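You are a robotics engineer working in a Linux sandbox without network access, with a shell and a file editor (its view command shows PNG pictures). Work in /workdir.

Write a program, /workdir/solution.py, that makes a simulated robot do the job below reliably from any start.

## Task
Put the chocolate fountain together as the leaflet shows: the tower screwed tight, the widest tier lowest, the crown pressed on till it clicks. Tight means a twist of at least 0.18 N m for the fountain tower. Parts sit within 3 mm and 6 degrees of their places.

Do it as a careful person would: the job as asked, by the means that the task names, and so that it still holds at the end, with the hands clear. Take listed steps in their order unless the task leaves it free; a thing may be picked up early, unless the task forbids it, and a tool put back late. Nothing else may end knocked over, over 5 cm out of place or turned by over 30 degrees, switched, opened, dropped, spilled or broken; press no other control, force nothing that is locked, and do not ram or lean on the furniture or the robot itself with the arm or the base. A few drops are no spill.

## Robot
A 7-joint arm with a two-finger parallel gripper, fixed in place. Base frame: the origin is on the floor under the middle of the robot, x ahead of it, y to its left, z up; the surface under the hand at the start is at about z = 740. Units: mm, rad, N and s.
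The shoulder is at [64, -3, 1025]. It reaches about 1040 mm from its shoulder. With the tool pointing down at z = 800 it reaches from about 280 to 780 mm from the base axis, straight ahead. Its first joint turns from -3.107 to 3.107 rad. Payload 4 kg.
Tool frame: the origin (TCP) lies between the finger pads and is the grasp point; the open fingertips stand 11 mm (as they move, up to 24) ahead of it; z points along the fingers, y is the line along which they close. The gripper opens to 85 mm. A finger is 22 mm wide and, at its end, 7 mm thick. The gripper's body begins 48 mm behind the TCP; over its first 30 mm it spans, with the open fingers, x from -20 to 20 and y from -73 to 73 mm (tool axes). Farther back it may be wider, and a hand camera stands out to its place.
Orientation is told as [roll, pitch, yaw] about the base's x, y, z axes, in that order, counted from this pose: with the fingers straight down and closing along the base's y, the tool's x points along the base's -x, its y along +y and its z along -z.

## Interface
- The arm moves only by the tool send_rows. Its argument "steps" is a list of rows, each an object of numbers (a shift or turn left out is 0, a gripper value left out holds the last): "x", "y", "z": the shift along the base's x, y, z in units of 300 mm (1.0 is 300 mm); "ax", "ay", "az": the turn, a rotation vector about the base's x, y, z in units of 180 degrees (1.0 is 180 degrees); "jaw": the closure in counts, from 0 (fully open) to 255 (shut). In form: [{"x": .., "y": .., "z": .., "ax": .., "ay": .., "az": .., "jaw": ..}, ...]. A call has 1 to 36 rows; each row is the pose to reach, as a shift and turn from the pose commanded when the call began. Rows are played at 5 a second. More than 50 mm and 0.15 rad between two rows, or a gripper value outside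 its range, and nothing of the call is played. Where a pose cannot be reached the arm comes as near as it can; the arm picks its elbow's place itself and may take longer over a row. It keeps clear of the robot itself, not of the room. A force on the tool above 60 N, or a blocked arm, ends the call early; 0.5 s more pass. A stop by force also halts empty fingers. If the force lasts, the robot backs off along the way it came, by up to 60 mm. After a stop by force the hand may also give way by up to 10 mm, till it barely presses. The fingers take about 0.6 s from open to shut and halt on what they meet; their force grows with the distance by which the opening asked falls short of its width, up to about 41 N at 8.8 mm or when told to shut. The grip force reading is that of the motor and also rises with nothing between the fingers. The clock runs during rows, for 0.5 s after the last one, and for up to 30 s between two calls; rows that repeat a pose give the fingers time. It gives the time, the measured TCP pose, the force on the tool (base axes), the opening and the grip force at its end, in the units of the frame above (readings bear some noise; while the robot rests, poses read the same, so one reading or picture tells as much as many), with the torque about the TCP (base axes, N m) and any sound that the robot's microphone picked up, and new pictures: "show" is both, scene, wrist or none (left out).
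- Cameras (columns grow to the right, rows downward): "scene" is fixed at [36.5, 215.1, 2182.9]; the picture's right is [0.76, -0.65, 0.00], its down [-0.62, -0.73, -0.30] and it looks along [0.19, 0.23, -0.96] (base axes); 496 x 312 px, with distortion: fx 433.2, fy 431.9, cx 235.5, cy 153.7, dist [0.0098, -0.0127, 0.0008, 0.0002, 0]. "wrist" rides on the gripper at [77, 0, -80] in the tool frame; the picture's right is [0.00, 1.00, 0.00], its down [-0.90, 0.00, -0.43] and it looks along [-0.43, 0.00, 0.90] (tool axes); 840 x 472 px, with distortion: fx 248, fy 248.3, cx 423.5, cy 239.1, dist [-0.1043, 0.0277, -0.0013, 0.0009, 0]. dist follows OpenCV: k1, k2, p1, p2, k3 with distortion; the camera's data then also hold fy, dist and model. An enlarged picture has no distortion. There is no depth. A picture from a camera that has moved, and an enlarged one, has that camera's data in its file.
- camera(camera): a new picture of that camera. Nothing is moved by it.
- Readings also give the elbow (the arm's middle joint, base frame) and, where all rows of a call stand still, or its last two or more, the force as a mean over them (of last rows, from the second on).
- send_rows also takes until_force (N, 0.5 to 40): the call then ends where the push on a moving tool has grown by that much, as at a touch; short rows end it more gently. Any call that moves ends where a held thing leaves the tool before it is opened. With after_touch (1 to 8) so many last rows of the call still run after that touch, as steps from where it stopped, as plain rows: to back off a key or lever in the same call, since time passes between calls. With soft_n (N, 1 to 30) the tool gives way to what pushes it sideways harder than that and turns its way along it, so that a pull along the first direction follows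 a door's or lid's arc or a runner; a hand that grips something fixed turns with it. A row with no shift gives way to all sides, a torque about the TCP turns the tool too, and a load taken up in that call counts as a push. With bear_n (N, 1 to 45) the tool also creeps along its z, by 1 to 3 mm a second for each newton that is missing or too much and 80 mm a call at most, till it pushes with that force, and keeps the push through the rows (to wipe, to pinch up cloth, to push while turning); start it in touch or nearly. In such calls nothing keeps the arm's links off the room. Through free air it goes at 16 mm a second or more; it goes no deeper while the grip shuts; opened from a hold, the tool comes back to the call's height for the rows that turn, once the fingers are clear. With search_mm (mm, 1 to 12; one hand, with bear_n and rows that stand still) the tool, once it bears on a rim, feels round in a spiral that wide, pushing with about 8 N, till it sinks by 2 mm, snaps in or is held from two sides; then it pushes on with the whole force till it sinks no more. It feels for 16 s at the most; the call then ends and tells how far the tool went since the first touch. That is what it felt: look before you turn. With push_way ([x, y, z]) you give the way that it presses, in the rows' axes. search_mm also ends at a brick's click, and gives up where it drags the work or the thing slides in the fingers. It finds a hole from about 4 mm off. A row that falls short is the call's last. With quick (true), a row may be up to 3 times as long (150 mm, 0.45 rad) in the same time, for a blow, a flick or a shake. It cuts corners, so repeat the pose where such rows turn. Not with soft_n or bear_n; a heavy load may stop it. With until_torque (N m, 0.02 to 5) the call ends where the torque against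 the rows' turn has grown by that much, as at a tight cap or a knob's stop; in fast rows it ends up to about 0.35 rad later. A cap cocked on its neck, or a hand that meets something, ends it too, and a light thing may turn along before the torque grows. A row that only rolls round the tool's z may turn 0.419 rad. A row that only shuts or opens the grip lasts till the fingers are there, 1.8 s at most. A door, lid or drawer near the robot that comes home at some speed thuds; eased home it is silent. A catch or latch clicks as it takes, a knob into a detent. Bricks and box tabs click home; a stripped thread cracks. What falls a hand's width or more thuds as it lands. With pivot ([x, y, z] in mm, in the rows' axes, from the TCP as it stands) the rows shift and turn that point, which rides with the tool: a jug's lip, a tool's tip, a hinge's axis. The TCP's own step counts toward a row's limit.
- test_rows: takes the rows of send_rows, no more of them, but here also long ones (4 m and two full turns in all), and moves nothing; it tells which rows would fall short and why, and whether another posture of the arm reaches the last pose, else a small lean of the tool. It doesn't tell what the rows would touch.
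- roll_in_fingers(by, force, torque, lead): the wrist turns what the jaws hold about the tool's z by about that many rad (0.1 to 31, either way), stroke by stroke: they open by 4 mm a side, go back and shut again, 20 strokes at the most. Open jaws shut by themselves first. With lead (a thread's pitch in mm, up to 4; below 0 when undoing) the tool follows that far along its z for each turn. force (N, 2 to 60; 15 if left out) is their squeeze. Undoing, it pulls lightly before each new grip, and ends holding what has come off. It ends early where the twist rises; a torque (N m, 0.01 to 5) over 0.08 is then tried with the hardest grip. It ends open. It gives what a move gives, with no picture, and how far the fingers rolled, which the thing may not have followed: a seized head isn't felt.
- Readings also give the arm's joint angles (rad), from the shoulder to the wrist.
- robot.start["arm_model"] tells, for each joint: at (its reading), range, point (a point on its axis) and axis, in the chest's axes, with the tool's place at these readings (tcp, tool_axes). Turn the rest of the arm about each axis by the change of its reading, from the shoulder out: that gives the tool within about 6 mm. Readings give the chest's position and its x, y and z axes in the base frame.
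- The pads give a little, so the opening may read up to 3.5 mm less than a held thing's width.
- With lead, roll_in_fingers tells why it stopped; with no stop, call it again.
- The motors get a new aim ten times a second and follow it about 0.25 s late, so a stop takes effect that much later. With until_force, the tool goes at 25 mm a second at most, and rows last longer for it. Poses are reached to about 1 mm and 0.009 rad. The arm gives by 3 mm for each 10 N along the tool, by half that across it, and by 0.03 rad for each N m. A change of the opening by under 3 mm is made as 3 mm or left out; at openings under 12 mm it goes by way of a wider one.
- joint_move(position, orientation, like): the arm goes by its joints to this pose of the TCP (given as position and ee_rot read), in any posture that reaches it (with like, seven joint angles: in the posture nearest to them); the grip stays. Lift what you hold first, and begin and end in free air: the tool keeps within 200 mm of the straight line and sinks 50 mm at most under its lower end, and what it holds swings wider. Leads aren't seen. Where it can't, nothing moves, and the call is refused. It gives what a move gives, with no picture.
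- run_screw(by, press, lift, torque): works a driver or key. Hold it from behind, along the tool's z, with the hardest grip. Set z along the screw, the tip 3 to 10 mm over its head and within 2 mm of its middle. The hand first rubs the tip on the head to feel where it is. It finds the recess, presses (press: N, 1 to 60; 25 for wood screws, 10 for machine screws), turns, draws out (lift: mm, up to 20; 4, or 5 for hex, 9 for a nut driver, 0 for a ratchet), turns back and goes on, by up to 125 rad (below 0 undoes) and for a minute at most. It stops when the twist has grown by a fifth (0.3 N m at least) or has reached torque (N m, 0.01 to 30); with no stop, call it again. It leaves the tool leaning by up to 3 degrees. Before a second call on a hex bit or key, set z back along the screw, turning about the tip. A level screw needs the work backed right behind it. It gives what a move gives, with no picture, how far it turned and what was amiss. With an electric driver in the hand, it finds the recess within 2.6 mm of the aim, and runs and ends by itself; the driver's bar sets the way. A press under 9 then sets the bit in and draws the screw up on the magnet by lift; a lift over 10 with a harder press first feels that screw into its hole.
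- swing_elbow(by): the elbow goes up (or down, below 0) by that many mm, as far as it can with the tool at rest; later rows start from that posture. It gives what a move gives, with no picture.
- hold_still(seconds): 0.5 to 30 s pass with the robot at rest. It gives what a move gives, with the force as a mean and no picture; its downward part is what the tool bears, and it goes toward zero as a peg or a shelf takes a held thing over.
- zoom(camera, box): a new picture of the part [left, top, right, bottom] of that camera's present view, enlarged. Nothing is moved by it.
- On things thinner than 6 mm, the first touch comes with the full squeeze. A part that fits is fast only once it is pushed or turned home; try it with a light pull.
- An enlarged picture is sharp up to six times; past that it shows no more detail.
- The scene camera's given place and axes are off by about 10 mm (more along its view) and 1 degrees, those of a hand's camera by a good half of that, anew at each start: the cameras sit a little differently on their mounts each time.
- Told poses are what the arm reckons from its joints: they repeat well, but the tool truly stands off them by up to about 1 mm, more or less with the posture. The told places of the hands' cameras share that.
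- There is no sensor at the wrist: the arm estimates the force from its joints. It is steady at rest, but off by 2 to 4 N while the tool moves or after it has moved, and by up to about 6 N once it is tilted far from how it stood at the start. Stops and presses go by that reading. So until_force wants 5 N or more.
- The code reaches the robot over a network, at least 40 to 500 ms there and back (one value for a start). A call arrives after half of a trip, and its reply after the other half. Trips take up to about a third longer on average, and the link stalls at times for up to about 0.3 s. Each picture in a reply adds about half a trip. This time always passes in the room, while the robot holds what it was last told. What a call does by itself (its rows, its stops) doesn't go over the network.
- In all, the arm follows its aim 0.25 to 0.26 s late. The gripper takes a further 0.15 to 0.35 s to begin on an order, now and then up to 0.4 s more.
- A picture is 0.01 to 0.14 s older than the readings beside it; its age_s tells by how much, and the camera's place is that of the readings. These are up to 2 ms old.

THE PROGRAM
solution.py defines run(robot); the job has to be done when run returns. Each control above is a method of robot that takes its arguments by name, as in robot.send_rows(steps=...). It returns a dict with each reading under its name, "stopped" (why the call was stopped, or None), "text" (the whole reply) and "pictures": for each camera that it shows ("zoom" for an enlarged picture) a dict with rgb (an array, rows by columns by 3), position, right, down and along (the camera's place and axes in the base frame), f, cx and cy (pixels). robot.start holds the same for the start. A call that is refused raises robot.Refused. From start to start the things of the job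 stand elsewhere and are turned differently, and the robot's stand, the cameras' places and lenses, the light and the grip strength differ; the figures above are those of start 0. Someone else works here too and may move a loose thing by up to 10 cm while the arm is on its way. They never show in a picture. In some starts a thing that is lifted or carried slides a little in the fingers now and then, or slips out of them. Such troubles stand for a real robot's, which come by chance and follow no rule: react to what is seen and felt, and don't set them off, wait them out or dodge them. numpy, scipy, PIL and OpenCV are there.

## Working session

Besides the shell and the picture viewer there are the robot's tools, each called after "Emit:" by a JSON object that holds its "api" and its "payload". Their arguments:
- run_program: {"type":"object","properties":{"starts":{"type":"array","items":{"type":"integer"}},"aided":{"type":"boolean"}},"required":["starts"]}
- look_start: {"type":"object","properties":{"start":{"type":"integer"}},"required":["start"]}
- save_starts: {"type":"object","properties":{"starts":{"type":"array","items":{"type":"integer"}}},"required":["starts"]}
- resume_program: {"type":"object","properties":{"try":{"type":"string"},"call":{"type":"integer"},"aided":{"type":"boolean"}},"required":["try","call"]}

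Start 0 reads:
clock: 0.0
position: [298.1, 350.3, 1027.5]
ee_rot: [0.0, 0.0, 0.0]
wrist_force: [0.0, 0.0, 0.0]
torque: [0.0, 0.0, 0.0]
finger_gap: 85.3
grip_force: 0.1
joint angles: [0.942, 0.297, -0.04, 1.567, 0.012, 1.279, 2.159]
elbow: [136.0, 96.0, 1427.0]
chest position: [0.1, 0.0, 1024.8]
chest axes: [[1.0, 0.0, 0.0], [0.0, 1.0, 0.0], [0.0, 0.0, 1.0]]
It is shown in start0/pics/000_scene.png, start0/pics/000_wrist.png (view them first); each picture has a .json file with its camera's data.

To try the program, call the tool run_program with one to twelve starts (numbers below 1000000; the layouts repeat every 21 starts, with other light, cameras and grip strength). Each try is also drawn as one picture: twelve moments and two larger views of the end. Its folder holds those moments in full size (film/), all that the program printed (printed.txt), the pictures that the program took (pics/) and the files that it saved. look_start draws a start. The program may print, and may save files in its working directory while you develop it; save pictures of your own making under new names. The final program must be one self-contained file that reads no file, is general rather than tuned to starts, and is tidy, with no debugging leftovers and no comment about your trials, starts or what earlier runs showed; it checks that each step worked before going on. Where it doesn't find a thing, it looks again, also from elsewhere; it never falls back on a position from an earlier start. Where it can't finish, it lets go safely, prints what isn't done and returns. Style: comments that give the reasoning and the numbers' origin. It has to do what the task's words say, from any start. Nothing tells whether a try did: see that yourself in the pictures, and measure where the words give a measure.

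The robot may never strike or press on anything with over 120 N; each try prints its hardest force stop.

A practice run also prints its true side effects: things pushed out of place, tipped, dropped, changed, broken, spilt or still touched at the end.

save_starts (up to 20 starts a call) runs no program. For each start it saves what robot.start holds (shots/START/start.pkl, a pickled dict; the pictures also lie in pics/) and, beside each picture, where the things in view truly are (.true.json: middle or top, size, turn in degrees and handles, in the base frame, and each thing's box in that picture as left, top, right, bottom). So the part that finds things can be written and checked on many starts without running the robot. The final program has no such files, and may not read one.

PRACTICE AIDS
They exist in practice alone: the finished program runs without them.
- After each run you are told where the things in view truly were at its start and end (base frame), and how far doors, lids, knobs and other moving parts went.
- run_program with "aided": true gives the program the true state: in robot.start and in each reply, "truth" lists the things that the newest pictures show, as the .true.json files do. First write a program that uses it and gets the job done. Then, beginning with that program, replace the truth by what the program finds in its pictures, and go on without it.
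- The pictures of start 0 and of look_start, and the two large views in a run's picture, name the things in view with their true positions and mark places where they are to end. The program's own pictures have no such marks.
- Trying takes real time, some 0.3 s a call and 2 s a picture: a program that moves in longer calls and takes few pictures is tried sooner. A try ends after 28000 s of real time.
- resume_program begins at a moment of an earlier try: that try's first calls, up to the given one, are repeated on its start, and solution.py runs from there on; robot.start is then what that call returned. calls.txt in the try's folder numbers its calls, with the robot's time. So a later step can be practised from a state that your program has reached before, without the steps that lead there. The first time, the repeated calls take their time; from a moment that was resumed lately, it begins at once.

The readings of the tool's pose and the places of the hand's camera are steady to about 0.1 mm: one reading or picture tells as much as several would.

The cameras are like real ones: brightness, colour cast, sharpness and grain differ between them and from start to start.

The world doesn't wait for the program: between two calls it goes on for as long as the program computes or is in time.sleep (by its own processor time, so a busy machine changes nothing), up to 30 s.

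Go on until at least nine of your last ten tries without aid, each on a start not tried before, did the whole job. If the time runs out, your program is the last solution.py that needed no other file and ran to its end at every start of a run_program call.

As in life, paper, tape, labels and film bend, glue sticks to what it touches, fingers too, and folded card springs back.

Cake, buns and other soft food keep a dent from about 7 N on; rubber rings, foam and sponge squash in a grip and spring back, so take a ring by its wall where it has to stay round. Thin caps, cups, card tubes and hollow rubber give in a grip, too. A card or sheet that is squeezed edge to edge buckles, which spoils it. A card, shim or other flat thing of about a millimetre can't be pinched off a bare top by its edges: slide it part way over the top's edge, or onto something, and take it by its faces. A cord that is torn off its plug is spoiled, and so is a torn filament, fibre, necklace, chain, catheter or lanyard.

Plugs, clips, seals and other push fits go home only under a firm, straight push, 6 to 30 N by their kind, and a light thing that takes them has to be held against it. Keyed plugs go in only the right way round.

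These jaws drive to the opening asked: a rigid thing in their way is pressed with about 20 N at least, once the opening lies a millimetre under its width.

```bash
cd /workdir; ls -laR . | head -50; cat start0/pics/*.json; nproc; free -g; python3 -c "import cv2, numpy, scipy, sys; print(cv2.__version__, numpy.__version__, scipy.__version__, sys.version)"
```

```text
.:
total 16
drwxr-xr-x  4 agent agent 4096 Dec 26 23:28 .
drwxr-xr-x 22 root  root  4096 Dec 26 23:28 ..
drwxr-xr-x  2 agent agent 4096 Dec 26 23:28 pics
drwxr-xr-x  3 agent agent 4096 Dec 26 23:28 start0

./pics:
total 8
drwxr-xr-x 2 agent agent 4096 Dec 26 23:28 .
drwxr-xr-x 4 agent agent 4096 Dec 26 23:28 ..

./start0:
total 12
drwxr-xr-x 3 agent agent 4096 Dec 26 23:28 .
drwxr-xr-x 4 agent agent 4096 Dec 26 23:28 ..
drwxr-xr-x 2 agent agent 4096 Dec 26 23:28 pics

./start0/pics:
total 744
drwxr-xr-x 2 agent agent   4096 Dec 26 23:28 .
drwxr-xr-x 3 agent agent   4096 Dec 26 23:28 ..
-rw-r--r-- 1 agent agent    272 Jan  1  1970 000_scene.json
-rw-r--r-- 1 agent agent 249346 Jan  1  1970 000_scene.png
-rw-r--r-- 1 agent agent    270 Jan  1  1970 000_wrist.json
-rw-r--r-- 1 agent agent 491679 Jan  1  1970 000_wrist.png
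{"position": [36.5, 215.1, 2182.9], "right": [0.7633, -0.646, 0.0], "down": [-0.6171, -0.7291, -0.2958], "along": [0.1911, 0.2258, -0.9552], "f": 433.2, "cx": 235.5, "cy": 153.7, "fy": 431.9, "dist": [0.0098, -0.0127, 0.0008, 0.0002, 0], "model": "radial", "age_s": 0.103}{"position": [221.2, 350.6, 1106.8], "right": [-0.0003, 1.0, 0.0008], "down": [0.9019, -0.0, 0.4318], "along": [0.4318, 0.0008, -0.9019], "f": 248.0, "cx": 423.5, "cy": 239.1, "fy": 248.3, "dist": [-0.1043, 0.0277, -0.0013, 0.0009, 0], "model": "radial", "age_s": 0.097}2
               total        used        free      shared  buff/cache   available
Mem:               3           0           3           0           0           3
Swap:              0           0           0
4.12.0 2.3.5 1.16.1 3.13.15 (main, Aug  5 2026, 12:25:43) [GCC 15.3.0]
```

View /workdir/start0/pics/000_scene.png

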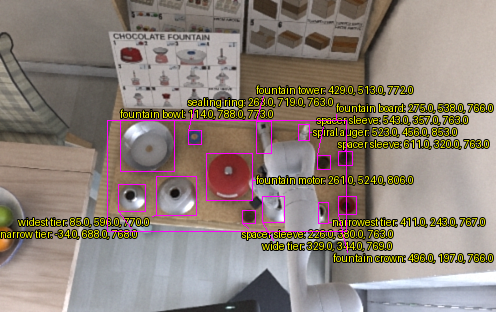

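View /workdir/start0/pics/000_wrist.png

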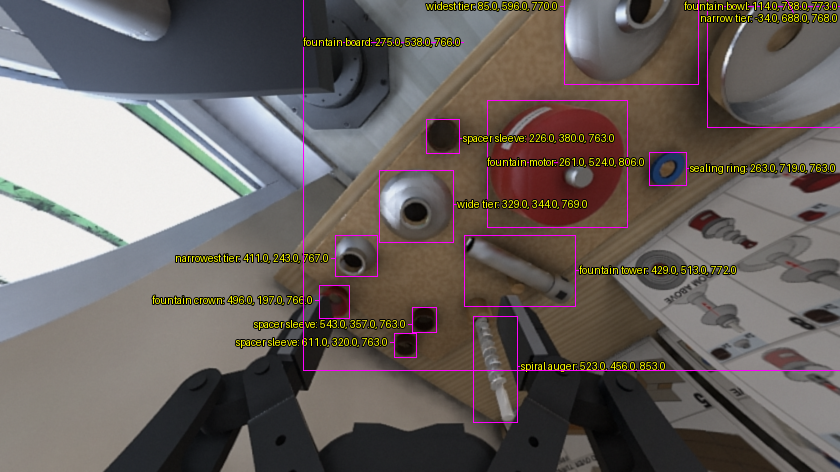

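Emit:
{"api": "save_starts", "payload": {"starts": [0,1,2,3,4,5,6,7,8,9,10,11,12,13,14,15,16,17,18,19]}}

```text
shots/0: start.pkl, pics/000_scene.true.json, pics/000_wrist.true.json
shots/1: start.pkl, pics/000_scene.true.json, pics/000_wrist.true.json
shots/2: start.pkl, pics/000_scene.true.json, pics/000_wrist.true.json
shots/3: start.pkl, pics/000_scene.true.json, pics/000_wrist.true.json
shots/4: start.pkl, pics/000_scene.true.json, pics/000_wrist.true.json
shots/5: start.pkl, pics/000_scene.true.json, pics/000_wrist.true.json
shots/6: start.pkl, pics/000_scene.true.json, pics/000_wrist.true.json
shots/7: start.pkl, pics/000_scene.true.json, pics/000_wrist.true.json
shots/8: start.pkl, pics/000_scene.true.json, pics/000_wrist.true.json
shots/9: start.pkl, pics/000_scene.true.json, pics/000_wrist.true.json
shots/10: start.pkl, pics/000_scene.true.json, pics/000_wrist.true.json
shots/11: start.pkl, pics/000_scene.true.json, pics/000_wrist.true.json
shots/12: start.pkl, pics/000_scene.true.json, pics/000_wrist.true.json
shots/13: start.pkl, pics/000_scene.true.json, pics/000_wrist.true.json
shots/14: start.pkl, pics/000_scene.true.json, pics/000_wrist.true.json
shots/15: start.pkl, pics/000_scene.true.json, pics/000_wrist.true.json
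shots/16: start.pkl, pics/000_scene.true.json, pics/000_wrist.true.json
shots/17: start.pkl, pics/000_scene.true.json, pics/000_wrist.true.json
shots/18: start.pkl, pics/000_scene.true.json, pics/000_wrist.true.json
shots/19: start.pkl, pics/000_scene.true.json, pics/000_wrist.true.json
```

Emit:
{"api": "look_start", "payload": {"start": 1}}

```text
clock: 0.0
position: [6.7, 434.8, 1088.8]
ee_rot: [0.0, 0.0, 0.0]
wrist_force: [0.0, 0.0, 0.0]
torque: [0.0, 0.0, 0.0]
finger_gap: 85.1
grip_force: 0.0
joint angles: [1.585, 0.309, -0.148, 1.356, 0.044, 1.482, 1.41]
elbow: [64.1, 126.9, 1426.1]
chest position: [0.0, -0.1, 1024.7]
chest axes: [[1.0, 0.0002, 0.0], [-0.0002, 1.0, 0.0], [0.0, 0.0, 1.0]]
pictures: runs/002_start1/pics/000_scene.png, runs/002_start1/pics/000_wrist.png
```

```bash
cd /workdir; python3 -c "
import json,pickle
d=json.load(open('shots/0/pics/000_scene.true.json'))
print(type(d))
for t in (d if isinstance(d,list) else d.items()): print(t)
s=pickle.load(open('shots/0/start.pkl','rb'))
for k,v in s.items():
    if k=='pictures':
        for c,p in v.items(): print(c,{a:(b if a!='rgb' else b.shape) for a,b in p.items()})
    else: print(k,v)
"
```

```text
<class 'dict'>
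('time_s', 0.0)
('things', [{'name': 'fountain motor', 'centre': [261.0, 524.0, 806.0], 'size': [156.0, 156.0, 108.0], 'yaw': -45.0, 'tilt': 0, 'foot_top_z': [752.0, 860.0], 'box': [206, 153, 252, 200]}, {'name': 'fountain bowl', 'centre': [114.0, 788.0, 773.0], 'size': [184.0, 184.0, 42.0], 'yaw': -45.0, 'tilt': 0, 'foot_top_z': [752.0, 794.0], 'box': [120, 120, 174, 171]}, {'name': 'sealing ring', 'centre': [263.0, 719.0, 763.0], 'size': [48.0, 48.0, 6.0], 'yaw': -45.0, 'tilt': 0, 'foot_top_z': [760.0, 766.0], 'box': [188, 130, 201, 144]}, {'name': 'spiral auger', 'centre': [523.0, 456.0, 853.0], 'size': [22.0, 22.0, 202.0], 'yaw': -45.0, 'tilt': 0, 'foot_top_z': [752.0, 954.0], 'box': [298, 124, 309, 140]}, {'name': 'widest tier', 'centre': [85.0, 596.0, 770.0], 'size': [136.0, 136.0, 36.0], 'yaw': -45.0, 'tilt': 0, 'foot_top_z': [752.0, 788.0], 'box': [156, 176, 196, 215]}, {'name': 'spacer sleeve', 'centre': [226.0, 380.0, 763.0], 'size': [42.0, 42.0, 22.0], 'yaw': 138.0, 'tilt': 0, 'foot_top_z': [752.0, 774.0], 'box': [242, 210, 255, 223]}, {'name': 'wide tier', 'centre': [329.0, 344.0, 769.0], 'size': [114.0, 114.0, 34.0], 'yaw': -45.0, 'tilt': 0, 'foot_top_z': [752.0, 786.0], 'box': [262, 196, 284, 222]}, {'name': 'spacer sleeve', 'centre': [611.0, 320.0, 763.0], 'size': [42.0, 42.0, 22.0], 'yaw': -144.0, 'tilt': 0, 'foot_top_z': [752.0, 774.0], 'box': [338, 151, 352, 165]}, {'name': 'narrow tier', 'centre': [-34.0, 688.0, 768.0], 'size': [92.0, 92.0, 32.0], 'yaw': -45.0, 'tilt': 0, 'foot_top_z': [752.0, 784.0], 'box': [118, 184, 145, 211]}, {'name': 'spacer sleeve', 'centre': [543.0, 357.0, 763.0], 'size': [42.0, 42.0, 22.0], 'yaw': -42.0, 'tilt': 0, 'foot_top_z': [752.0, 774.0], 'box': [317, 155, 330, 169]}, {'name': 'narrowest tier', 'centre': [411.0, 243.0, 767.0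], 'size': [70.0, 70.0, 30.0], 'yaw': -45.0, 'tilt': 0, 'foot_top_z': [752.0, 782.0], 'box': [318, 202, 328, 223]}, {'name': 'fountain tower', 'centre': [429.0, 513.0, 772.0], 'size': [46.0, 46.0, 193.0], 'yaw': -118.0, 'tilt': 92, 'foot_top_z': [746.0, 798.0], 'box': [256, 121, 271, 153]}, {'name': 'fountain crown', 'centre': [496.0, 197.0, 766.0], 'size': [58.0, 58.0, 28.0], 'yaw': -34.0, 'tilt': 0, 'foot_top_z': [752.0, 780.0], 'box': [338, 196, 356, 214]}, {'name': 'fountain board', 'centre': [275.0, 538.0, 766.0], 'size': [800.0, 340.0, 52.0], 'yaw': -45.0, 'tilt': 0, 'foot_top_z': [740.0, 792.0], 'box': [107, 120, 346, 231]}])
stopped None
text clock: 0.0
position: [298.1, 350.3, 1027.5]
ee_rot: [0.0, 0.0, 0.0]
wrist_force: [0.0, 0.0, 0.0]
torque: [0.0, 0.0, 0.0]
finger_gap: 85.3
grip_force: 0.1
joint angles: [0.942, 0.297, -0.04, 1.567, 0.012, 1.279, 2.159]
elbow: [136.0, 96.0, 1427.0]
chest position: [0.1, 0.0, 1024.8]
chest axes: [[1.0, 0.0, 0.0], [0.0, 1.0, 0.0], [0.0, 0.0, 1.0]]
clock 0.0
position [298.1, 350.3, 1027.5]
ee_rot [0.0, 0.0, 0.0]
wrist_force [0.0, 0.0, 0.0]
torque [0.0, 0.0, 0.0]
finger_gap 85.3
grip_force 0.1
joint angles [0.942, 0.297, -0.04, 1.567, 0.012, 1.279, 2.159]
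elbow [136.0, 96.0, 1427.0]
chest position [0.1, 0.0, 1024.8]
chest axes [[1.0, 0.0, 0.0], [0.0, 1.0, 0.0], [0.0, 0.0, 1.0]]
scene {'position': array([  36.5,  215.1, 2182.9]), 'right': array([ 0.7633, -0.646 ,  0.    ]), 'down': array([-0.6171, -0.7291, -0.2958]), 'along': array([ 0.1911,  0.2258, -0.9552]), 'f': 433.2, 'cx': 235.5, 'cy': 153.7, 'fy': 431.9, 'dist': array([ 0.0098, -0.0127,  0.0008,  0.0002,  0.    ]), 'model': 'radial', 'age_s': 0.103, 'rgb': (312, 496, 3)}
wrist {'position': array([ 221.2,  350.6, 1106.8]), 'right': array([-3.e-04,  1.e+00,  8.e-04]), 'down': array([ 0.9019, -0.    ,  0.4318]), 'along': array([ 4.318e-01,  8.000e-04, -9.019e-01]), 'f': 248.0, 'cx': 423.5, 'cy': 239.1, 'fy': 248.3, 'dist': array([-0.1043,  0.0277, -0.0013,  0.0009,  0.    ]), 'model': 'radial', 'age_s': 0.097, 'rgb': (472, 840, 3)}
arm_model {'at': [0.9423, 0.29618, -0.03927, 1.56661, 0.01274, 1.27863, 2.15845], 'range': [[-3.05433, 3.05433], [-2.19911, 2.19911], [-3.05433, 3.05433], [0.03491, 2.53073], [-3.05433, 3.05433], [-2.04204, 2.04204], [-3.05433, 3.05433]], 'point': [[60.0, 0.0, -128.4], [64.3, -3.2, 0.0], [105.6, 42.8, 201.2], [136.4, 96.0, 402.5], [241.8, 265.7, 342.6], [297.8, 350.2, 312.2], [297.8, 350.3, 144.7]], 'axis': [[0.0, 0.0, 1.0], [-0.8089, 0.5879, 0.0], [-0.1716, -0.2361, -0.9565], [-0.8304, 0.5571, 0.0115], [-0.5309, -0.7972, 0.2876], [-0.8325, 0.5541, -0.0008], [-0.0008, 0.0001, 1.0]], 'slides': [False, False, False, False, False, False, False], 'tcp': [298.0, 350.3, 2.7], 'tool_axes': [[-1.0, -0.0004, -0.0008], [-0.0004, 1.0, -0.0001], [0.0008, -0.0001, -1.0]]}
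```

View /workdir/runs/002_start1/pics/000_scene.png

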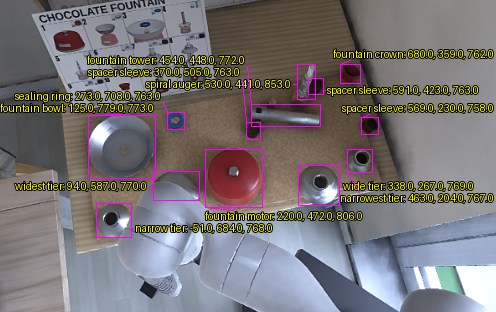

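View /workdir/runs/002_start1/pics/000_wrist.png

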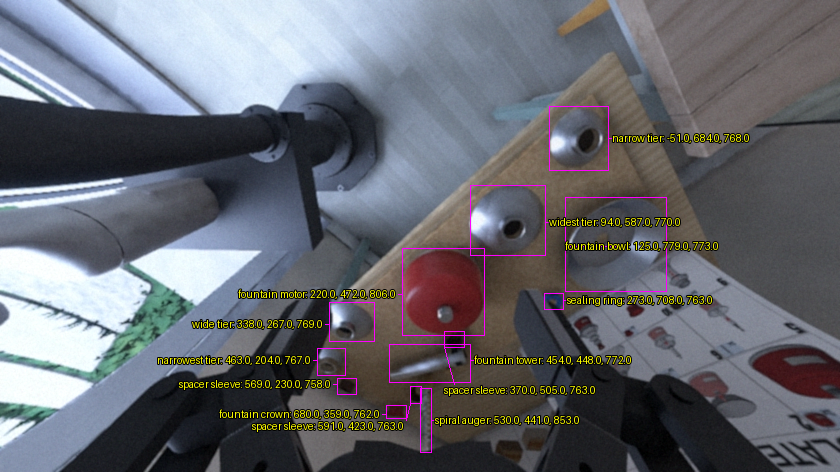

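```bash
cd /workdir; mkdir -p my; cat > my/montage0.py <<'E'
import json,pickle,numpy as np,cv2
ims=[]
for s in range(20):
    d=pickle.load(open(f'shots/{s}/start.pkl','rb'))
    im=d['pictures']['scene']['rgb'].copy()
    cv2.putText(im,str(s),(5,20),0,0.7,(255,255,0),2)
    ims.append(im)
    print(s,d['position'],d['ee_rot'],d['joint angles'],d['pictures']['scene']['position'],d['pictures']['scene']['f'],im.shape, d['pictures']['wrist']['f'],d['pictures']['wrist']['rgb'].shape, d['arm_model']['point'][1])
for k in range(2):
    sub=ims[k*12:(k+1)*12]
    while len(sub)%3: sub.append(np.zeros_like(ims[0]))
    M=np.vstack([np.hstack(sub[i:i+3]) for i in range(0,len(sub),3)])
    cv2.imwrite(f'my/scenes{k}.png',M[:,:,::-1])
E
python3 my/montage0.py
cat > my/truths.py <<'E'
import json,numpy as np
for s in range(20):
    T={}
    a=json.load(open(f'shots/{s}/pics/000_scene.true.json'))['things']
    b=json.load(open(f'shots/{s}/pics/000_wrist.true.json'))['things']
    th=a+[t for t in b if not any(t['name']==u['name'] and t['centre']==u['centre'] for u in a)]
    B=[t for t in th if t['name']=='fountain board'][0]
    y=np.radians(B['yaw']);R=np.array([[np.cos(y),np.sin(y)],[-np.sin(y),np.cos(y)]])
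    print('start',s,'board',B['centre'],B['size'],B['yaw'])
    for t in th:
        if t is B: continue
        p=R@(np.array(t['centre'][:2])-B['centre'][:2])
        print('   %-16s %s r=%.0f  uv %5.0f %5.0f size %s yaw %.0f tilt %s z %s'%(t['name'],t['centre'],np.hypot(*t['centre'][:2]),p[0],p[1],t['size'],(t['yaw']-B['yaw']+180)%360-180,t['tilt'],t['foot_top_z']), {k:v for k,v in t.items() if k not in('name','centre','size','yaw','tilt','foot_top_z','box')} or '')
E
python3 my/truths.py | head -150
```

```text
0 [298.1, 350.3, 1027.5] [0.0, 0.0, 0.0] [0.942, 0.297, -0.04, 1.567, 0.012, 1.279, 2.159] [  36.5  215.1 2182.9] 433.2 (312, 496, 3) 248.0 (472, 840, 3) [64.3, -3.2, 0.0]
1 [6.7, 434.8, 1088.8] [0.0, 0.0, 0.0] [1.585, 0.309, -0.148, 1.356, 0.044, 1.482, 1.41] [  10.5  355.4 1870.7] 405.7 (312, 496, 3) 248.0 (472, 840, 3) [65.4, 0.1, 0.0]
2 [375.6, 8.3, 1136.0] [0.0, 0.002, 0.0] [1.958, -0.574, 1.169, 1.593, 0.534, 1.768, 2.4] [ 117.2  178.2 1822.1] 433.2 (312, 496, 3) 248.0 (472, 840, 3) [65.0, 2.0, 0.0]
3 [175.9, 332.4, 1112.6] [0.002, 0.0, -0.002] [1.234, 0.091, 0.005, 1.55, -0.002, 1.501, 1.909] [ 367.2  -35.5 1809. ] 387.8 (312, 496, 3) 248.0 (472, 840, 3) [65.1, -1.8, 0.0]
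4 [531.2, 135.1, 1080.1] [0.0, -0.002, 0.0] [-0.119, 0.522, -0.721, 1.176, 0.337, 1.557, 2.606] [  76.3  215.  1827.8] 366.1 (312, 496, 3) 248.0 (472, 840, 3) [59.4, -5.3, 0.0]
5 [439.4, 135.1, 1104.2] [0.0, 0.0, 0.0] [-0.435, 0.431, -1.206, 1.403, 0.401, 1.576, 2.405] [ -36.6  389.3 1826.5] 337.1 (312, 496, 3) 248.0 (472, 840, 3) [57.7, -4.9, 0.0]
6 [373.1, 51.4, 1029.9] [0.0, -0.002, 0.0] [2.121, -0.661, 1.274, 1.892, 0.634, 1.492, 2.164] [ 148.   219.9 1816.2] 349.2 (312, 496, 3) 248.0 (472, 840, 3) [64.6, 2.8, 0.0]
7 [91.3, 364.7, 1126.4] [-0.002, 0.0, 0.0] [1.48, 0.126, -0.002, 1.466, 0.0, 1.553, 1.658] [ 182.1  -90.7 2126.6] 433.2 (312, 496, 3) 248.0 (472, 840, 3) [65.4, -0.5, 0.0]
8 [340.4, 256.2, 1038.2] [0.0, -0.002, 0.0] [0.63, 0.194, -0.129, 1.672, 0.026, 1.278, 2.375] [ 235.2  152.8 1864. ] 323.0 (312, 496, 3) 248.0 (472, 840, 3) [63.2, -4.3, 0.0]
9 [455.4, 296.6, 1088.6] [0.0, 0.0, 0.0] [0.541, 0.45, -0.173, 1.147, 0.075, 1.55, 2.442] [ 106.5   71.1 2180.8] 433.2 (312, 496, 3) 248.0 (472, 840, 3) [62.8, -4.6, 0.0]
10 [193.2, 323.0, 1116.7] [0.002, 0.0, 0.0] [1.171, 0.084, -0.005, 1.543, 0.0, 1.513, 1.965] [ -16.3  119.6 2167.8] 433.2 (312, 496, 3) 248.0 (472, 840, 3) [65.0, -2.1, 0.0]
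11 [459.5, 35.8, 1117.9] [0.0, 0.0, 0.0] [-0.693, 0.429, -1.23, 1.367, 0.405, 1.62, 2.656] [-448.2  505.2 2009.5] 427.8 (312, 496, 3) 248.0 (472, 840, 3) [56.6, -4.1, 0.0]
12 [432.1, 156.9, 1072.2] [0.0, 0.0, 0.0] [-0.276, 0.36, -0.956, 1.492, 0.293, 1.442, 2.452] [  63.8  352.2 1819.8] 318.6 (312, 496, 3) 248.0 (472, 840, 3) [58.5, -5.2, 0.0]
13 [337.2, 313.5, 1038.6] [0.001, -0.002, 0.0] [0.846, 0.274, 0.003, 1.559, 0.0, 1.306, 2.299] [ 151.6   64.5 1887.5] 433.2 (312, 496, 3) 248.0 (472, 840, 3) [64.0, -3.6, 0.0]
14 [289.2, 240.3, 1120.5] [0.0, 0.0, 0.0] [0.789, 0.044, -0.017, 1.574, 0.0, 1.524, 2.335] [-113.2  329.4 1836.1] 366.9 (312, 496, 3) 248.0 (472, 840, 3) [63.8, -3.8, 0.0]
15 [375.6, 21.5, 1130.4] [0.0, 0.002, 0.002] [1.876, -0.431, 1.267, 1.611, 0.412, 1.66, 2.545] [ 263.1  179.7 1831.6] 394.8 (312, 496, 3) 248.0 (472, 840, 3) [65.1, 1.6, 0.0]
16 [107.4, 360.4, 1104.1] [0.0, 0.0, 0.0] [1.412, 0.12, -0.028, 1.543, 0.003, 1.478, 1.702] [ -74.1  500.5 1806.1] 354.7 (312, 496, 3) 248.0 (472, 840, 3) [65.3, -0.9, 0.0]
17 [39.0, 374.1, 1067.5] [0.0, 0.0, 0.0] [1.614, 0.159, -0.01, 1.613, 0.002, 1.368, 1.517] [ 252.   168.5 1846. ] 313.1 (312, 496, 3) 248.0 (472, 840, 3) [65.4, 0.2, 0.0]
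18 [112.1, 359.1, 1095.4] [-0.002, 0.0, -0.002] [1.424, 0.122, 0.002, 1.567, 0.0, 1.454, 1.716] [ 127.4  317.9 1868.5] 394.3 (312, 496, 3) 248.0 (472, 840, 3) [65.3, -0.8, 0.0]
19 [68.9, 431.8, 1090.0] [0.0, 0.0, 0.0] [1.588, 0.286, 0.059, 1.377, -0.016, 1.48, 1.611] [ 216.2   56.3 1798. ] 310.2 (312, 496, 3) 248.0 (472, 840, 3) [65.4, 0.1, 0.0]
start 0 board [275.0, 538.0, 766.0] [800.0, 340.0, 52.0] -45.0
   fountain motor   [261.0, 524.0, 806.0] r=585  uv    -0   -20 size [156.0, 156.0, 108.0] yaw 0 tilt 0 z [752.0, 860.0] 
   fountain bowl    [114.0, 788.0, 773.0] r=796  uv  -291    63 size [184.0, 184.0, 42.0] yaw 0 tilt 0 z [752.0, 794.0] 
   sealing ring     [263.0, 719.0, 763.0] r=766  uv  -136   120 size [48.0, 48.0, 6.0] yaw 0 tilt 0 z [760.0, 766.0] 
   spiral auger     [523.0, 456.0, 853.0] r=694  uv   233   117 size [22.0, 22.0, 202.0] yaw 0 tilt 0 z [752.0, 954.0] 
   widest tier      [85.0, 596.0, 770.0] r=602  uv  -175   -93 size [136.0, 136.0, 36.0] yaw 0 tilt 0 z [752.0, 788.0] 
   spacer sleeve    [226.0, 380.0, 763.0] r=442  uv    77  -146 size [42.0, 42.0, 22.0] yaw -177 tilt 0 z [752.0, 774.0] 
   wide tier        [329.0, 344.0, 769.0] r=476  uv   175   -99 size [114.0, 114.0, 34.0] yaw 0 tilt 0 z [752.0, 786.0] 
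   spacer sleeve    [611.0, 320.0, 763.0] r=690  uv   392    83 size [42.0, 42.0, 22.0] yaw -99 tilt 0 z [752.0, 774.0] 
   narrow tier      [-34.0, 688.0, 768.0] r=689  uv  -325  -112 size [92.0, 92.0, 32.0] yaw 0 tilt 0 z [752.0, 784.0] 
   spacer sleeve    [543.0, 357.0, 763.0] r=650  uv   317    62 size [42.0, 42.0, 22.0] yaw 3 tilt 0 z [752.0, 774.0] 
   narrowest tier   [411.0, 243.0, 767.0] r=477  uv   305  -112 size [70.0, 70.0, 30.0] yaw 0 tilt 0 z [752.0, 782.0] 
   fountain tower   [429.0, 513.0, 772.0] r=669  uv   127    91 size [46.0, 46.0, 193.0] yaw -73 tilt 92 z [746.0, 798.0] 
   fountain crown   [496.0, 197.0, 766.0] r=534  uv   397   -85 size [58.0, 58.0, 28.0] yaw 11 tilt 0 z [752.0, 780.0] Traceback (most recent call last):
  File "/workdir/my/truths.py", line 7, in <module>
    B=[t for t in th if t['name']=='fountain board'][0]
      ~~~~~~~~~~~~~~~~~~~~~~~~~~~~~~~~~~~~~~~~~~~~~~^^^
IndexError: list index out of range
```

View /workdir/my/scenes0.png

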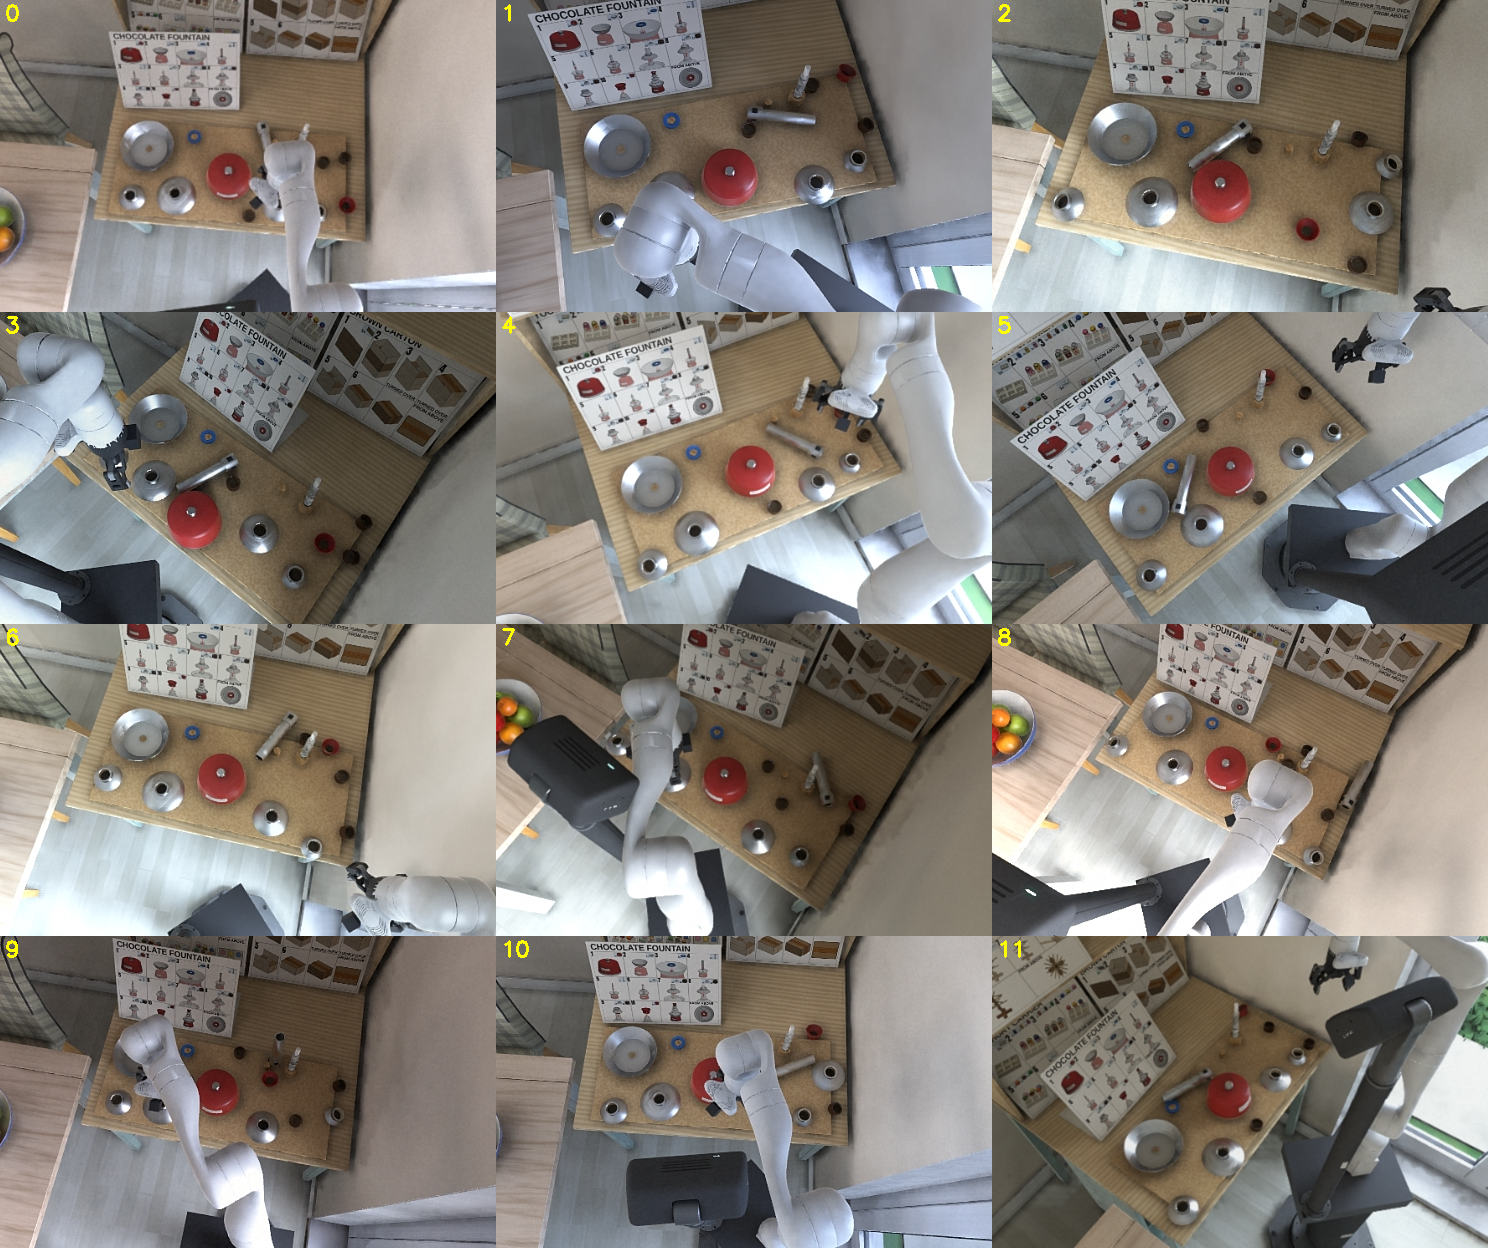

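```bash
cd /workdir; cat > my/truths.py <<'E'
import json,numpy as np
for s in range(20):
    T={}
    a=json.load(open(f'shots/{s}/pics/000_scene.true.json'))['things']
    b=json.load(open(f'shots/{s}/pics/000_wrist.true.json'))['things']
    th=a+[t for t in b if not any(t['name']==u['name'] and t['centre']==u['centre'] for u in a)]
    B=[t for t in th if t['name']=='fountain bowl'][0]
    y=np.radians(B['yaw']);R=np.array([[np.cos(y),np.sin(y)],[-np.sin(y),np.cos(y)]])
    o=np.array(B['centre'][:2])-R.T@np.array([-291,63])
    print('start',s,'origin',o.round(),B['yaw'],'base uv',(R@-o).round(), [t['centre'] for t in th if t['name']=='fountain board'])
    out=[]
    for t in th:
        if t['name'] in('fountain board',): continue
        p=R@(np.array(t['centre'][:2])-o)
        n=t['name'].replace('fountain ','').replace(' tier','').replace('spacer ','').replace('spiral ','').replace('sealing ','')
        out.append('%s(%.0f,%.0f,z%.0f r%.0f%s)'%(n,p[0],p[1],t['foot_top_z'][0],np.hypot(*t['centre'][:2]),(' yaw%.0f t%s'%((t['yaw']-B['yaw']+180)%360-180,t['tilt']) if t['tilt'] or n=='motor' else '')))
    print('   ',' '.join(out))
    if s==0: sz={t['name']:t['size'] for t in th}
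    for t in th:
        if t['size']!=sz.get(t['name']): print('SIZE',t)
E
python3 my/truths.py
```

```text
start 0 origin [275. 538.] -45.0 base uv [ 186. -575.] [[275.0, 538.0, 766.0]]
    motor(-0,-20,z752 r585 yaw0 t0) bowl(-291,63,z752 r796) ring(-137,120,z760 r766) auger(233,117,z752 r694) widest(-176,-93,z752 r602) sleeve(77,-146,z752 r442) wide(175,-99,z752 r476) sleeve(391,84,z752 r690) narrow(-325,-112,z752 r689) sleeve(317,62,z752 r650) narrowest(304,-112,z752 r477) tower(126,91,z746 r669 yaw-73 t92) crown(397,-85,z752 r534)
start 1 origin [286. 529.] -45.0 base uv [ 171. -576.] []
    motor(-7,-87,z752 r521 yaw-172 t0) bowl(-291,63,z752 r789) ring(-136,117,z760 r759) auger(234,110,z752 r689) widest(-177,-95,z752 r594) sleeve(76,42,z752 r626) wide(222,-148,z752 r431) sleeve(411,-11,z737 r614 yaw25 t23) narrow(-348,-129,z752 r686) sleeve(290,141,z752 r727) narrowest(355,-105,z752 r506) tower(176,62,z746 r638 yaw-18 t92) crown(398,158,z732 r769 yaw82 t25)
start 2 origin [325. 504.] -45.0 base uv [ 126. -586.] []
    motor(-5,-44,z752 r558 yaw-86 t0) bowl(-291,63,z752 r772) ring(-135,118,z760 r751) auger(234,112,z752 r707) widest(-176,-94,z752 r578) sleeve(351,-158,z752 r484) wide(379,-16,z752 r624) sleeve(333,180,z737 r794 yaw-126 t24) narrow(-390,-142,z739 r681 yaw5 t10) sleeve(55,107,z752 r697) narrowest(420,122,z739 r766 yaw98 t13) tower(-34,84,z746 r689 yaw-131 t92) crown(222,-98,z752 r497)
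start 3 origin [360. 396.] -45.0 base uv [  25. -535.] [[358.0, 395.0, 766.0]]
    motor(10,-119,z752 r415 yaw-179 t0) bowl(-291,63,z752 r676) ring(-136,117,z760 r672) auger(234,112,z752 r680) widest(-176,-95,z752 r483) sleeve(413,65,z737 r714 yaw143 t23) wide(174,-32,z752 r524) sleeve(24,40,z752 r574) narrow(-326,-112,z752 r549) sleeve(391,172,z738 r795 yaw79 t24) narrowest(319,-71,z752 r548) tower(-53,13,z746 r553 yaw-112 t92) crown(334,46,z752 r658)
start 4 origin [436. 321.] -44.0 base uv [ -91. -533.] [[434.0, 320.0, 766.0]]
    motor(-1,-21,z752 r520 yaw0 t0) bowl(-291,63,z752 r629) ring(-136,118,z760 r653) auger(234,114,z752 r724) widest(-226,-121,z752 r434) sleeve(310,163,z752 r803) wide(175,-135,z752 r479) sleeve(20,-150,z752 r399) narrow(-382,-155,z736 r477 yaw85 t12) sleeve(390,-55,z752 r678) narrowest(304,-116,z752 r575) tower(174,20,z746 r614 yaw126 t92) crown(368,50,z752 r742)
start 5 origin [257. 436.] -45.0 base uv [ 126. -490.] []
    motor(-1,-22,z752 r485 yaw0 t0) bowl(-291,63,z752 r693) ring(-136,117,z760 r662) auger(234,112,z752 r612) widest(-176,-94,z752 r498) sleeve(32,164,z752 r661) wide(212,-107,z752 r393) sleeve(19,-143,z752 r363) narrow(-385,-114,z752 r634) sleeve(381,35,z752 r583) narrowest(352,-128,z752 r427) tower(-135,39,z746 r590 yaw38 t92) crown(315,160,z752 r677)
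start 6 origin [297. 523.] -46.0 base uv [ 170. -577.] []
    motor(-0,-20,z752 r582 yaw0 t0) bowl(-291,63,z752 r789) ring(-136,119,z760 r761) auger(234,116,z752 r696) widest(-175,-93,z752 r594) sleeve(233,184,z736 r763 yaw38 t24) wide(175,-99,z752 r477) sleeve(410,-92,z738 r541 yaw-16 t27) narrow(-361,-90,z752 r720) sleeve(369,81,z752 r687) narrowest(315,-160,z752 r442) tower(136,166,z740 r743 yaw66 t86) crown(315,168,z752 r758)
start 7 origin [238. 441.] -45.0 base uv [ 143. -480.] [[236.0, 439.0, 766.0]]
    motor(-1,-23,z752 r479 yaw0 t0) bowl(-291,63,z752 r695) ring(-135,117,z760 r659) auger(235,111,z752 r598) widest(-176,-95,z752 r500) sleeve(195,21,z752 r504) wide(188,-112,z752 r370) sleeve(84,109,z752 r592) narrow(-401,-109,z752 r658) sleeve(415,66,z737 r610 yaw-138 t22) narrowest(335,-91,z752 r434) tower(260,170,z734 r660 yaw-160 t94) crown(397,157,z733 r686 yaw114 t29)
start 8 origin [324. 502.] -45.0 base uv [ 125. -584.] [[322.0, 501.0, 766.0]]
    motor(-1,-22,z752 r576 yaw0 t0) bowl(-291,63,z752 r769) ring(-135,118,z760 r749) auger(234,113,z752 r706) widest(-175,-94,z752 r575) sleeve(184,100,z752 r686) wide(246,-121,z752 r479) sleeve(223,184,z738 r774 yaw162 t21) narrow(-409,-122,z736 r707 yaw33 t14) sleeve(380,0,z752 r637) narrowest(401,-149,z736 r515 yaw99 t16) tower(430,149,z729 r794 yaw-5 t92) crown(104,140,z752 r724)
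start 9 origin [582. 194.] -91.0 base uv [ 204. -578.] [[579.0, 195.0, 766.0]]
    motor(-1,-23,z752 r592 yaw0 t0) bowl(-291,63,z752 r810) ring(-136,118,z760 r775) auger(234,112,z752 r691) widest(-176,-94,z752 r616) sleeve(48,146,z752 r741) wide(174,-103,z752 r477) sleeve(411,93,z736 r703 yaw-128 t26) narrow(-326,-113,z752 r706) sleeve(279,-63,z752 r521) narrowest(411,-16,z736 r600 yaw129 t16) tower(172,146,z752 r725) crown(169,63,z752 r642)
start 10 origin [254. 502.] -45.0 base uv [ 175. -535.] [[252.0, 501.0, 766.0]]
    motor(-0,-23,z752 r541 yaw0 t0) bowl(-291,63,z752 r758) ring(-136,117,z760 r722) auger(234,112,z752 r650) widest(-176,-95,z752 r563) sleeve(40,114,z752 r662) wide(389,36,z752 r610) sleeve(137,48,z752 r584) narrow(-327,-137,z752 r640) sleeve(410,-85,z740 r507 yaw1 t26) narrowest(304,-117,z752 r437) tower(246,45,z745 r584 yaw117 t92) crown(336,188,z735 r740 yaw73 t18)
start 11 origin [362. 380.] -45.0 base uv [  12. -525.] []
    motor(-1,-22,z752 r503 yaw0 t0) bowl(-291,63,z752 r661) ring(-137,118,z760 r660) auger(234,114,z752 r676) widest(-183,-127,z752 r443) sleeve(364,45,z752 r670) wide(174,-101,z752 r453) sleeve(-29,-155,z752 r372) narrow(-391,-131,z752 r563) sleeve(380,-124,z752 r543) narrowest(304,-116,z752 r502) tower(-43,129,z746 r656 yaw161 t92) crown(377,178,z733 r791 yaw76 t31)
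start 12 origin [362. 386.] -45.0 base uv [  17. -529.] [[361.0, 385.0, 766.0]]
    motor(-1,-22,z752 r507 yaw0 t0) bowl(-291,63,z752 r667) ring(-135,118,z760 r665) auger(234,113,z752 r678) widest(-186,-134,z752 r443) sleeve(7,-138,z752 r391) wide(174,-102,z752 r455) sleeve(170,1,z752 r551) narrow(-394,-129,z752 r573) sleeve(324,155,z752 r750) narrowest(335,-155,z752 r491) tower(318,-64,z748 r554 yaw-163 t91) crown(224,183,z736 r742 yaw81 t22)
start 13 origin [296. 387.] -43.0 base uv [  48. -485.] [[292.0, 385.0, 766.0]]
    motor(10,16,z752 r502 yaw89 t0) bowl(-291,63,z752 r644) ring(-136,116,z760 r629) auger(235,109,z752 r623) widest(-177,-95,z752 r451) sleeve(248,57,z752 r578) wide(119,-140,z752 r352) sleeve(395,-122,z752 r502) narrow(-357,-148,z752 r527) sleeve(162,34,z752 r531) narrowest(303,-122,z752 r444) tower(332,126,z740 r674 yaw175 t90) crown(407,-1,z729 r603 yaw-49 t32)
start 14 origin [199. 478.] -45.0 base uv [ 197. -479.] []
    motor(-1,-22,z752 r498 yaw0 t0) bowl(-291,63,z752 r729) ring(-136,119,z760 r684) auger(234,114,z752 r594) widest(-176,-93,z752 r536) sleeve(-9,112,z752 r625) wide(174,-101,z752 r378) sleeve(64,-142,z752 r362) narrow(-401,-148,z736 r684 yaw-98 t11) sleeve(389,-117,z752 r410) narrowest(304,-116,z752 r378) tower(393,5,z740 r522 yaw-62 t86) crown(174,76,z752 r556)
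start 15 origin [360. 458.] -45.0 base uv [  69. -578.] []
    motor(-1,-25,z752 r558 yaw0 t0) bowl(-291,63,z752 r735) ring(-135,117,z760 r725) auger(234,109,z752 r707) widest(-176,-95,z752 r542) sleeve(315,181,z737 r798 yaw132 t20) wide(170,-16,z752 r571) sleeve(145,175,z738 r757 yaw106 t27) narrow(-362,-148,z752 r609) sleeve(222,176,z739 r770 yaw170 t24) narrowest(251,-151,z752 r465) tower(374,93,z746 r738 yaw-122 t90) crown(396,-122,z752 r562)
start 16 origin [289. 537.] -45.0 base uv [ 175. -584.] [[287.0, 536.0, 766.0]]
    motor(-1,-22,z752 r589 yaw0 t0) bowl(-291,63,z752 r797) ring(-136,117,z760 r767) auger(234,112,z752 r699) widest(-176,-94,z752 r603) sleeve(361,103,z752 r711) wide(263,-63,z752 r529) sleeve(224,47,z752 r633) narrow(-326,-112,z752 r688) sleeve(172,157,z752 r741) narrowest(389,-20,z752 r603) tower(-37,141,z736 r756 yaw138 t90) crown(79,103,z752 r694)
start 17 origin [282. 541.] -46.0 base uv [ 193. -578.] [[279.0, 540.0, 766.0]]
    motor(17,-54,z752 r553 yaw40 t0) bowl(-291,63,z752 r804) ring(-136,117,z760 r770) auger(234,112,z752 r691) widest(-177,-95,z752 r609) sleeve(409,-104,z737 r521 yaw-21 t27) wide(217,-131,z752 r448) sleeve(235,185,z740 r764 yaw-89 t19) narrow(-326,-112,z752 r698) sleeve(352,-30,z752 r571) narrowest(373,172,z738 r772 yaw-93 t16) tower(326,72,z745 r664 yaw13 t92) crown(-5,102,z752 r709)
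start 18 origin [289. 537.] -45.0 base uv [ 175. -584.] [[287.0, 536.0, 766.0]]
    motor(-1,-22,z752 r589 yaw0 t0) bowl(-291,63,z752 r797) ring(-136,117,z760 r767) auger(234,112,z752 r699) widest(-176,-94,z752 r603) sleeve(193,-4,z752 r580) wide(174,-102,z752 r482) sleeve(38,130,z752 r727) narrow(-413,-124,z740 r746 yaw-2 t13) sleeve(164,64,z752 r648) narrowest(285,-141,z752 r457) tower(404,-55,z733 r576 yaw-22 t87) crown(332,134,z752 r735)
start 19 origin [275. 473.] -45.0 base uv [ 140. -529.] [[275.0, 473.0, 766.0]]
    motor(-3,91,z752 r636 yaw-170 t0) bowl(-291,63,z752 r732) ring(-136,119,z760 r704) auger(234,117,z752 r652) widest(-175,-93,z752 r538) sleeve(130,57,z752 r586) wide(208,-126,z752 r409) sleeve(319,-158,z752 r412) narrow(-390,-112,z752 r674) sleeve(223,-3,z752 r533) narrowest(415,9,z740 r604 yaw0 t15) tower(138,193,z734 r722 yaw142 t96) crown(62,-73,z752 r462)
```

View /workdir/my/scenes1.png

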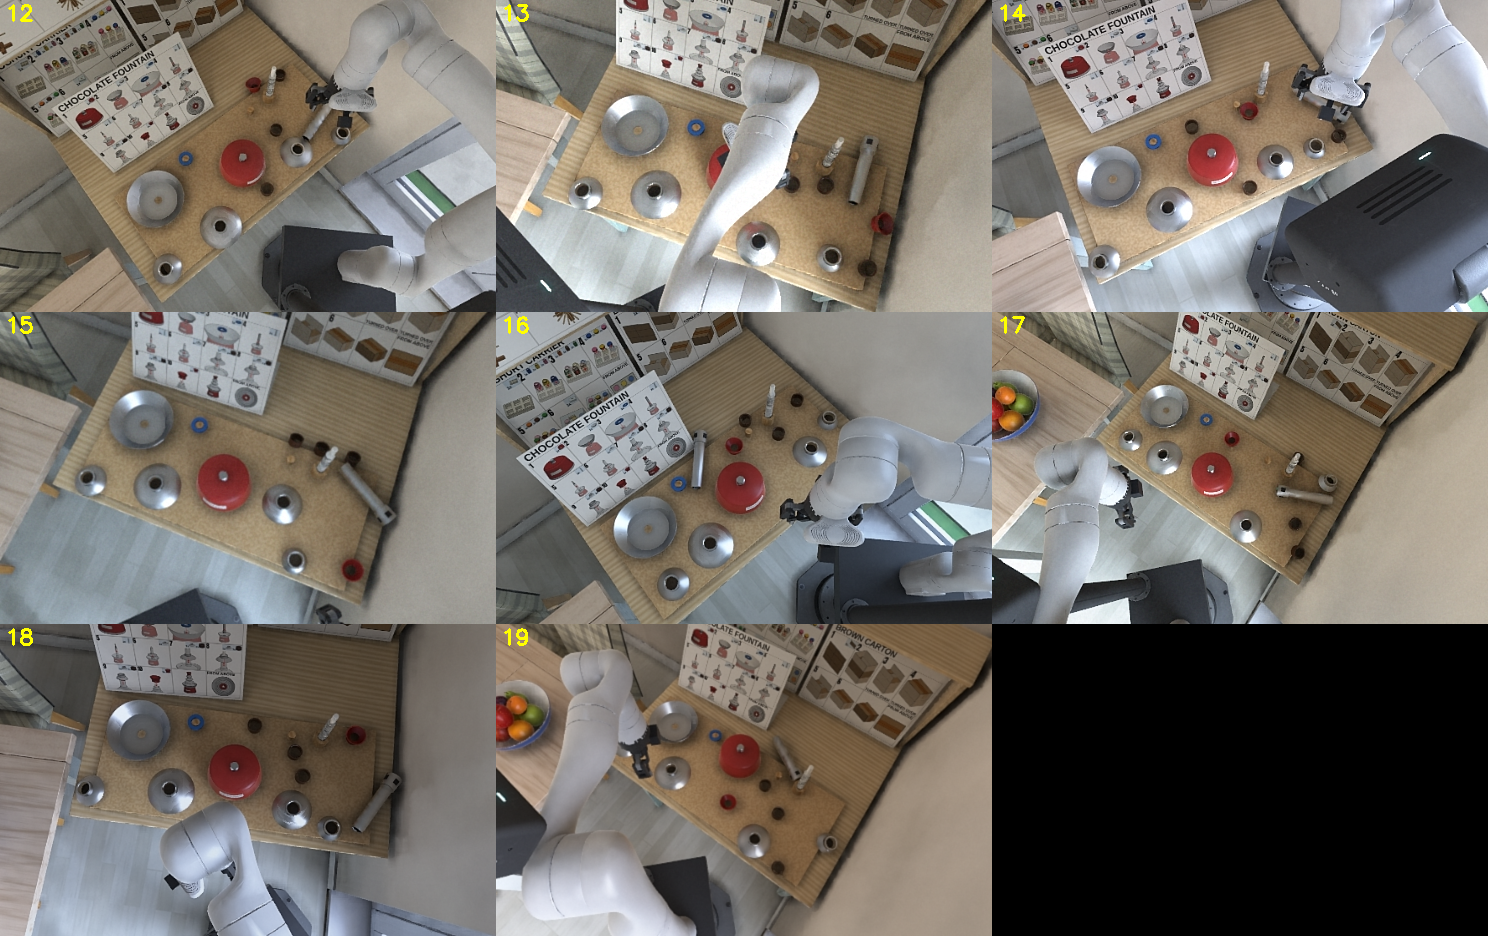

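```bash
cd /workdir; cat > my/base.py <<'E'
import numpy as np, cv2, pickle, os, time
from scipy.spatial.transform import Rotation as Rot
R0=np.diag([-1.,1,-1])
def unit(v): v=np.asarray(v,float); return v/np.linalg.norm(v)
def pose_of(r): return np.array(r['position'],float), Rot.from_euler('xyz',r['ee_rot']).as_matrix()@R0
def down(yaw): return Rot.from_euler('z',yaw).as_matrix()@R0
def rpy(R): return Rot.from_matrix(R@R0.T).as_euler('xyz')
class Arm:
    def __init__(s,robot):
        s.robot=robot; s.r=robot.start; s.p,s.R=pose_of(s.r)
    def move(s,p=None,R=None,jaw=None,step=45,astep=0.14,**kw):
        p=s.p if p is None else np.array(p,float); R=s.R if R is None else R
        d=p-s.p; w=Rot.from_matrix(R@s.R.T).as_rotvec()
        n=max(1,int(np.ceil(max(np.linalg.norm(d)/step,np.linalg.norm(w)/astep))))
        rows=[]
        for i in range(1,n+1):
            f=i/n
            row=dict(zip(('x','y','z','ax','ay','az'),map(float,np.r_[d*f/300,w*f/np.pi])))
            if jaw is not None: row['jaw']=jaw
            rows.append(row)
        s.r=s.robot.send_rows(steps=rows,**kw)
        if s.r['stopped']: s.p,s.R=pose_of(s.r); print('STOP',s.r['stopped'])
        else: s.p,s.R=p,R
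        return s.r
E
cat > solution.py <<'E'
import sys; sys.path.insert(0,'/workdir/my')
from base import *
def run(robot):
    print(os.getcwd(), os.listdir('.'))
    a=Arm(robot)
    T={t['name']:np.array(t['centre']) for t in robot.start['truth']} if isinstance(robot.start['truth'],list) else None
    print(robot.start['truth'])
    z=robot.zoom(camera='scene',box=[105,25,245,115]); print({k:(v if k!='rgb' else v.shape) for k,v in z['pictures']['zoom'].items()})
    # leaflet
    R=down(np.radians(45))
    a.move([300,600,1050],R)
    u=np.array([.707,-.707,0]);v=np.array([.707,.707,0]);o=np.array([275,538,0])
    Rl=Rot.from_rotvec(u*0.5).as_matrix()@R
    r=a.move(o-180*u+100*v+[0,0,1030],Rl,show='both')
    print(r['text'])
    print(r.keys())
    for box in ([200,0,420,160],[420,0,640,160],[200,130,420,290],[420,130,640,290]):
        robot.zoom(camera='wrist',box=box)
E
```

```text
(no output)
```

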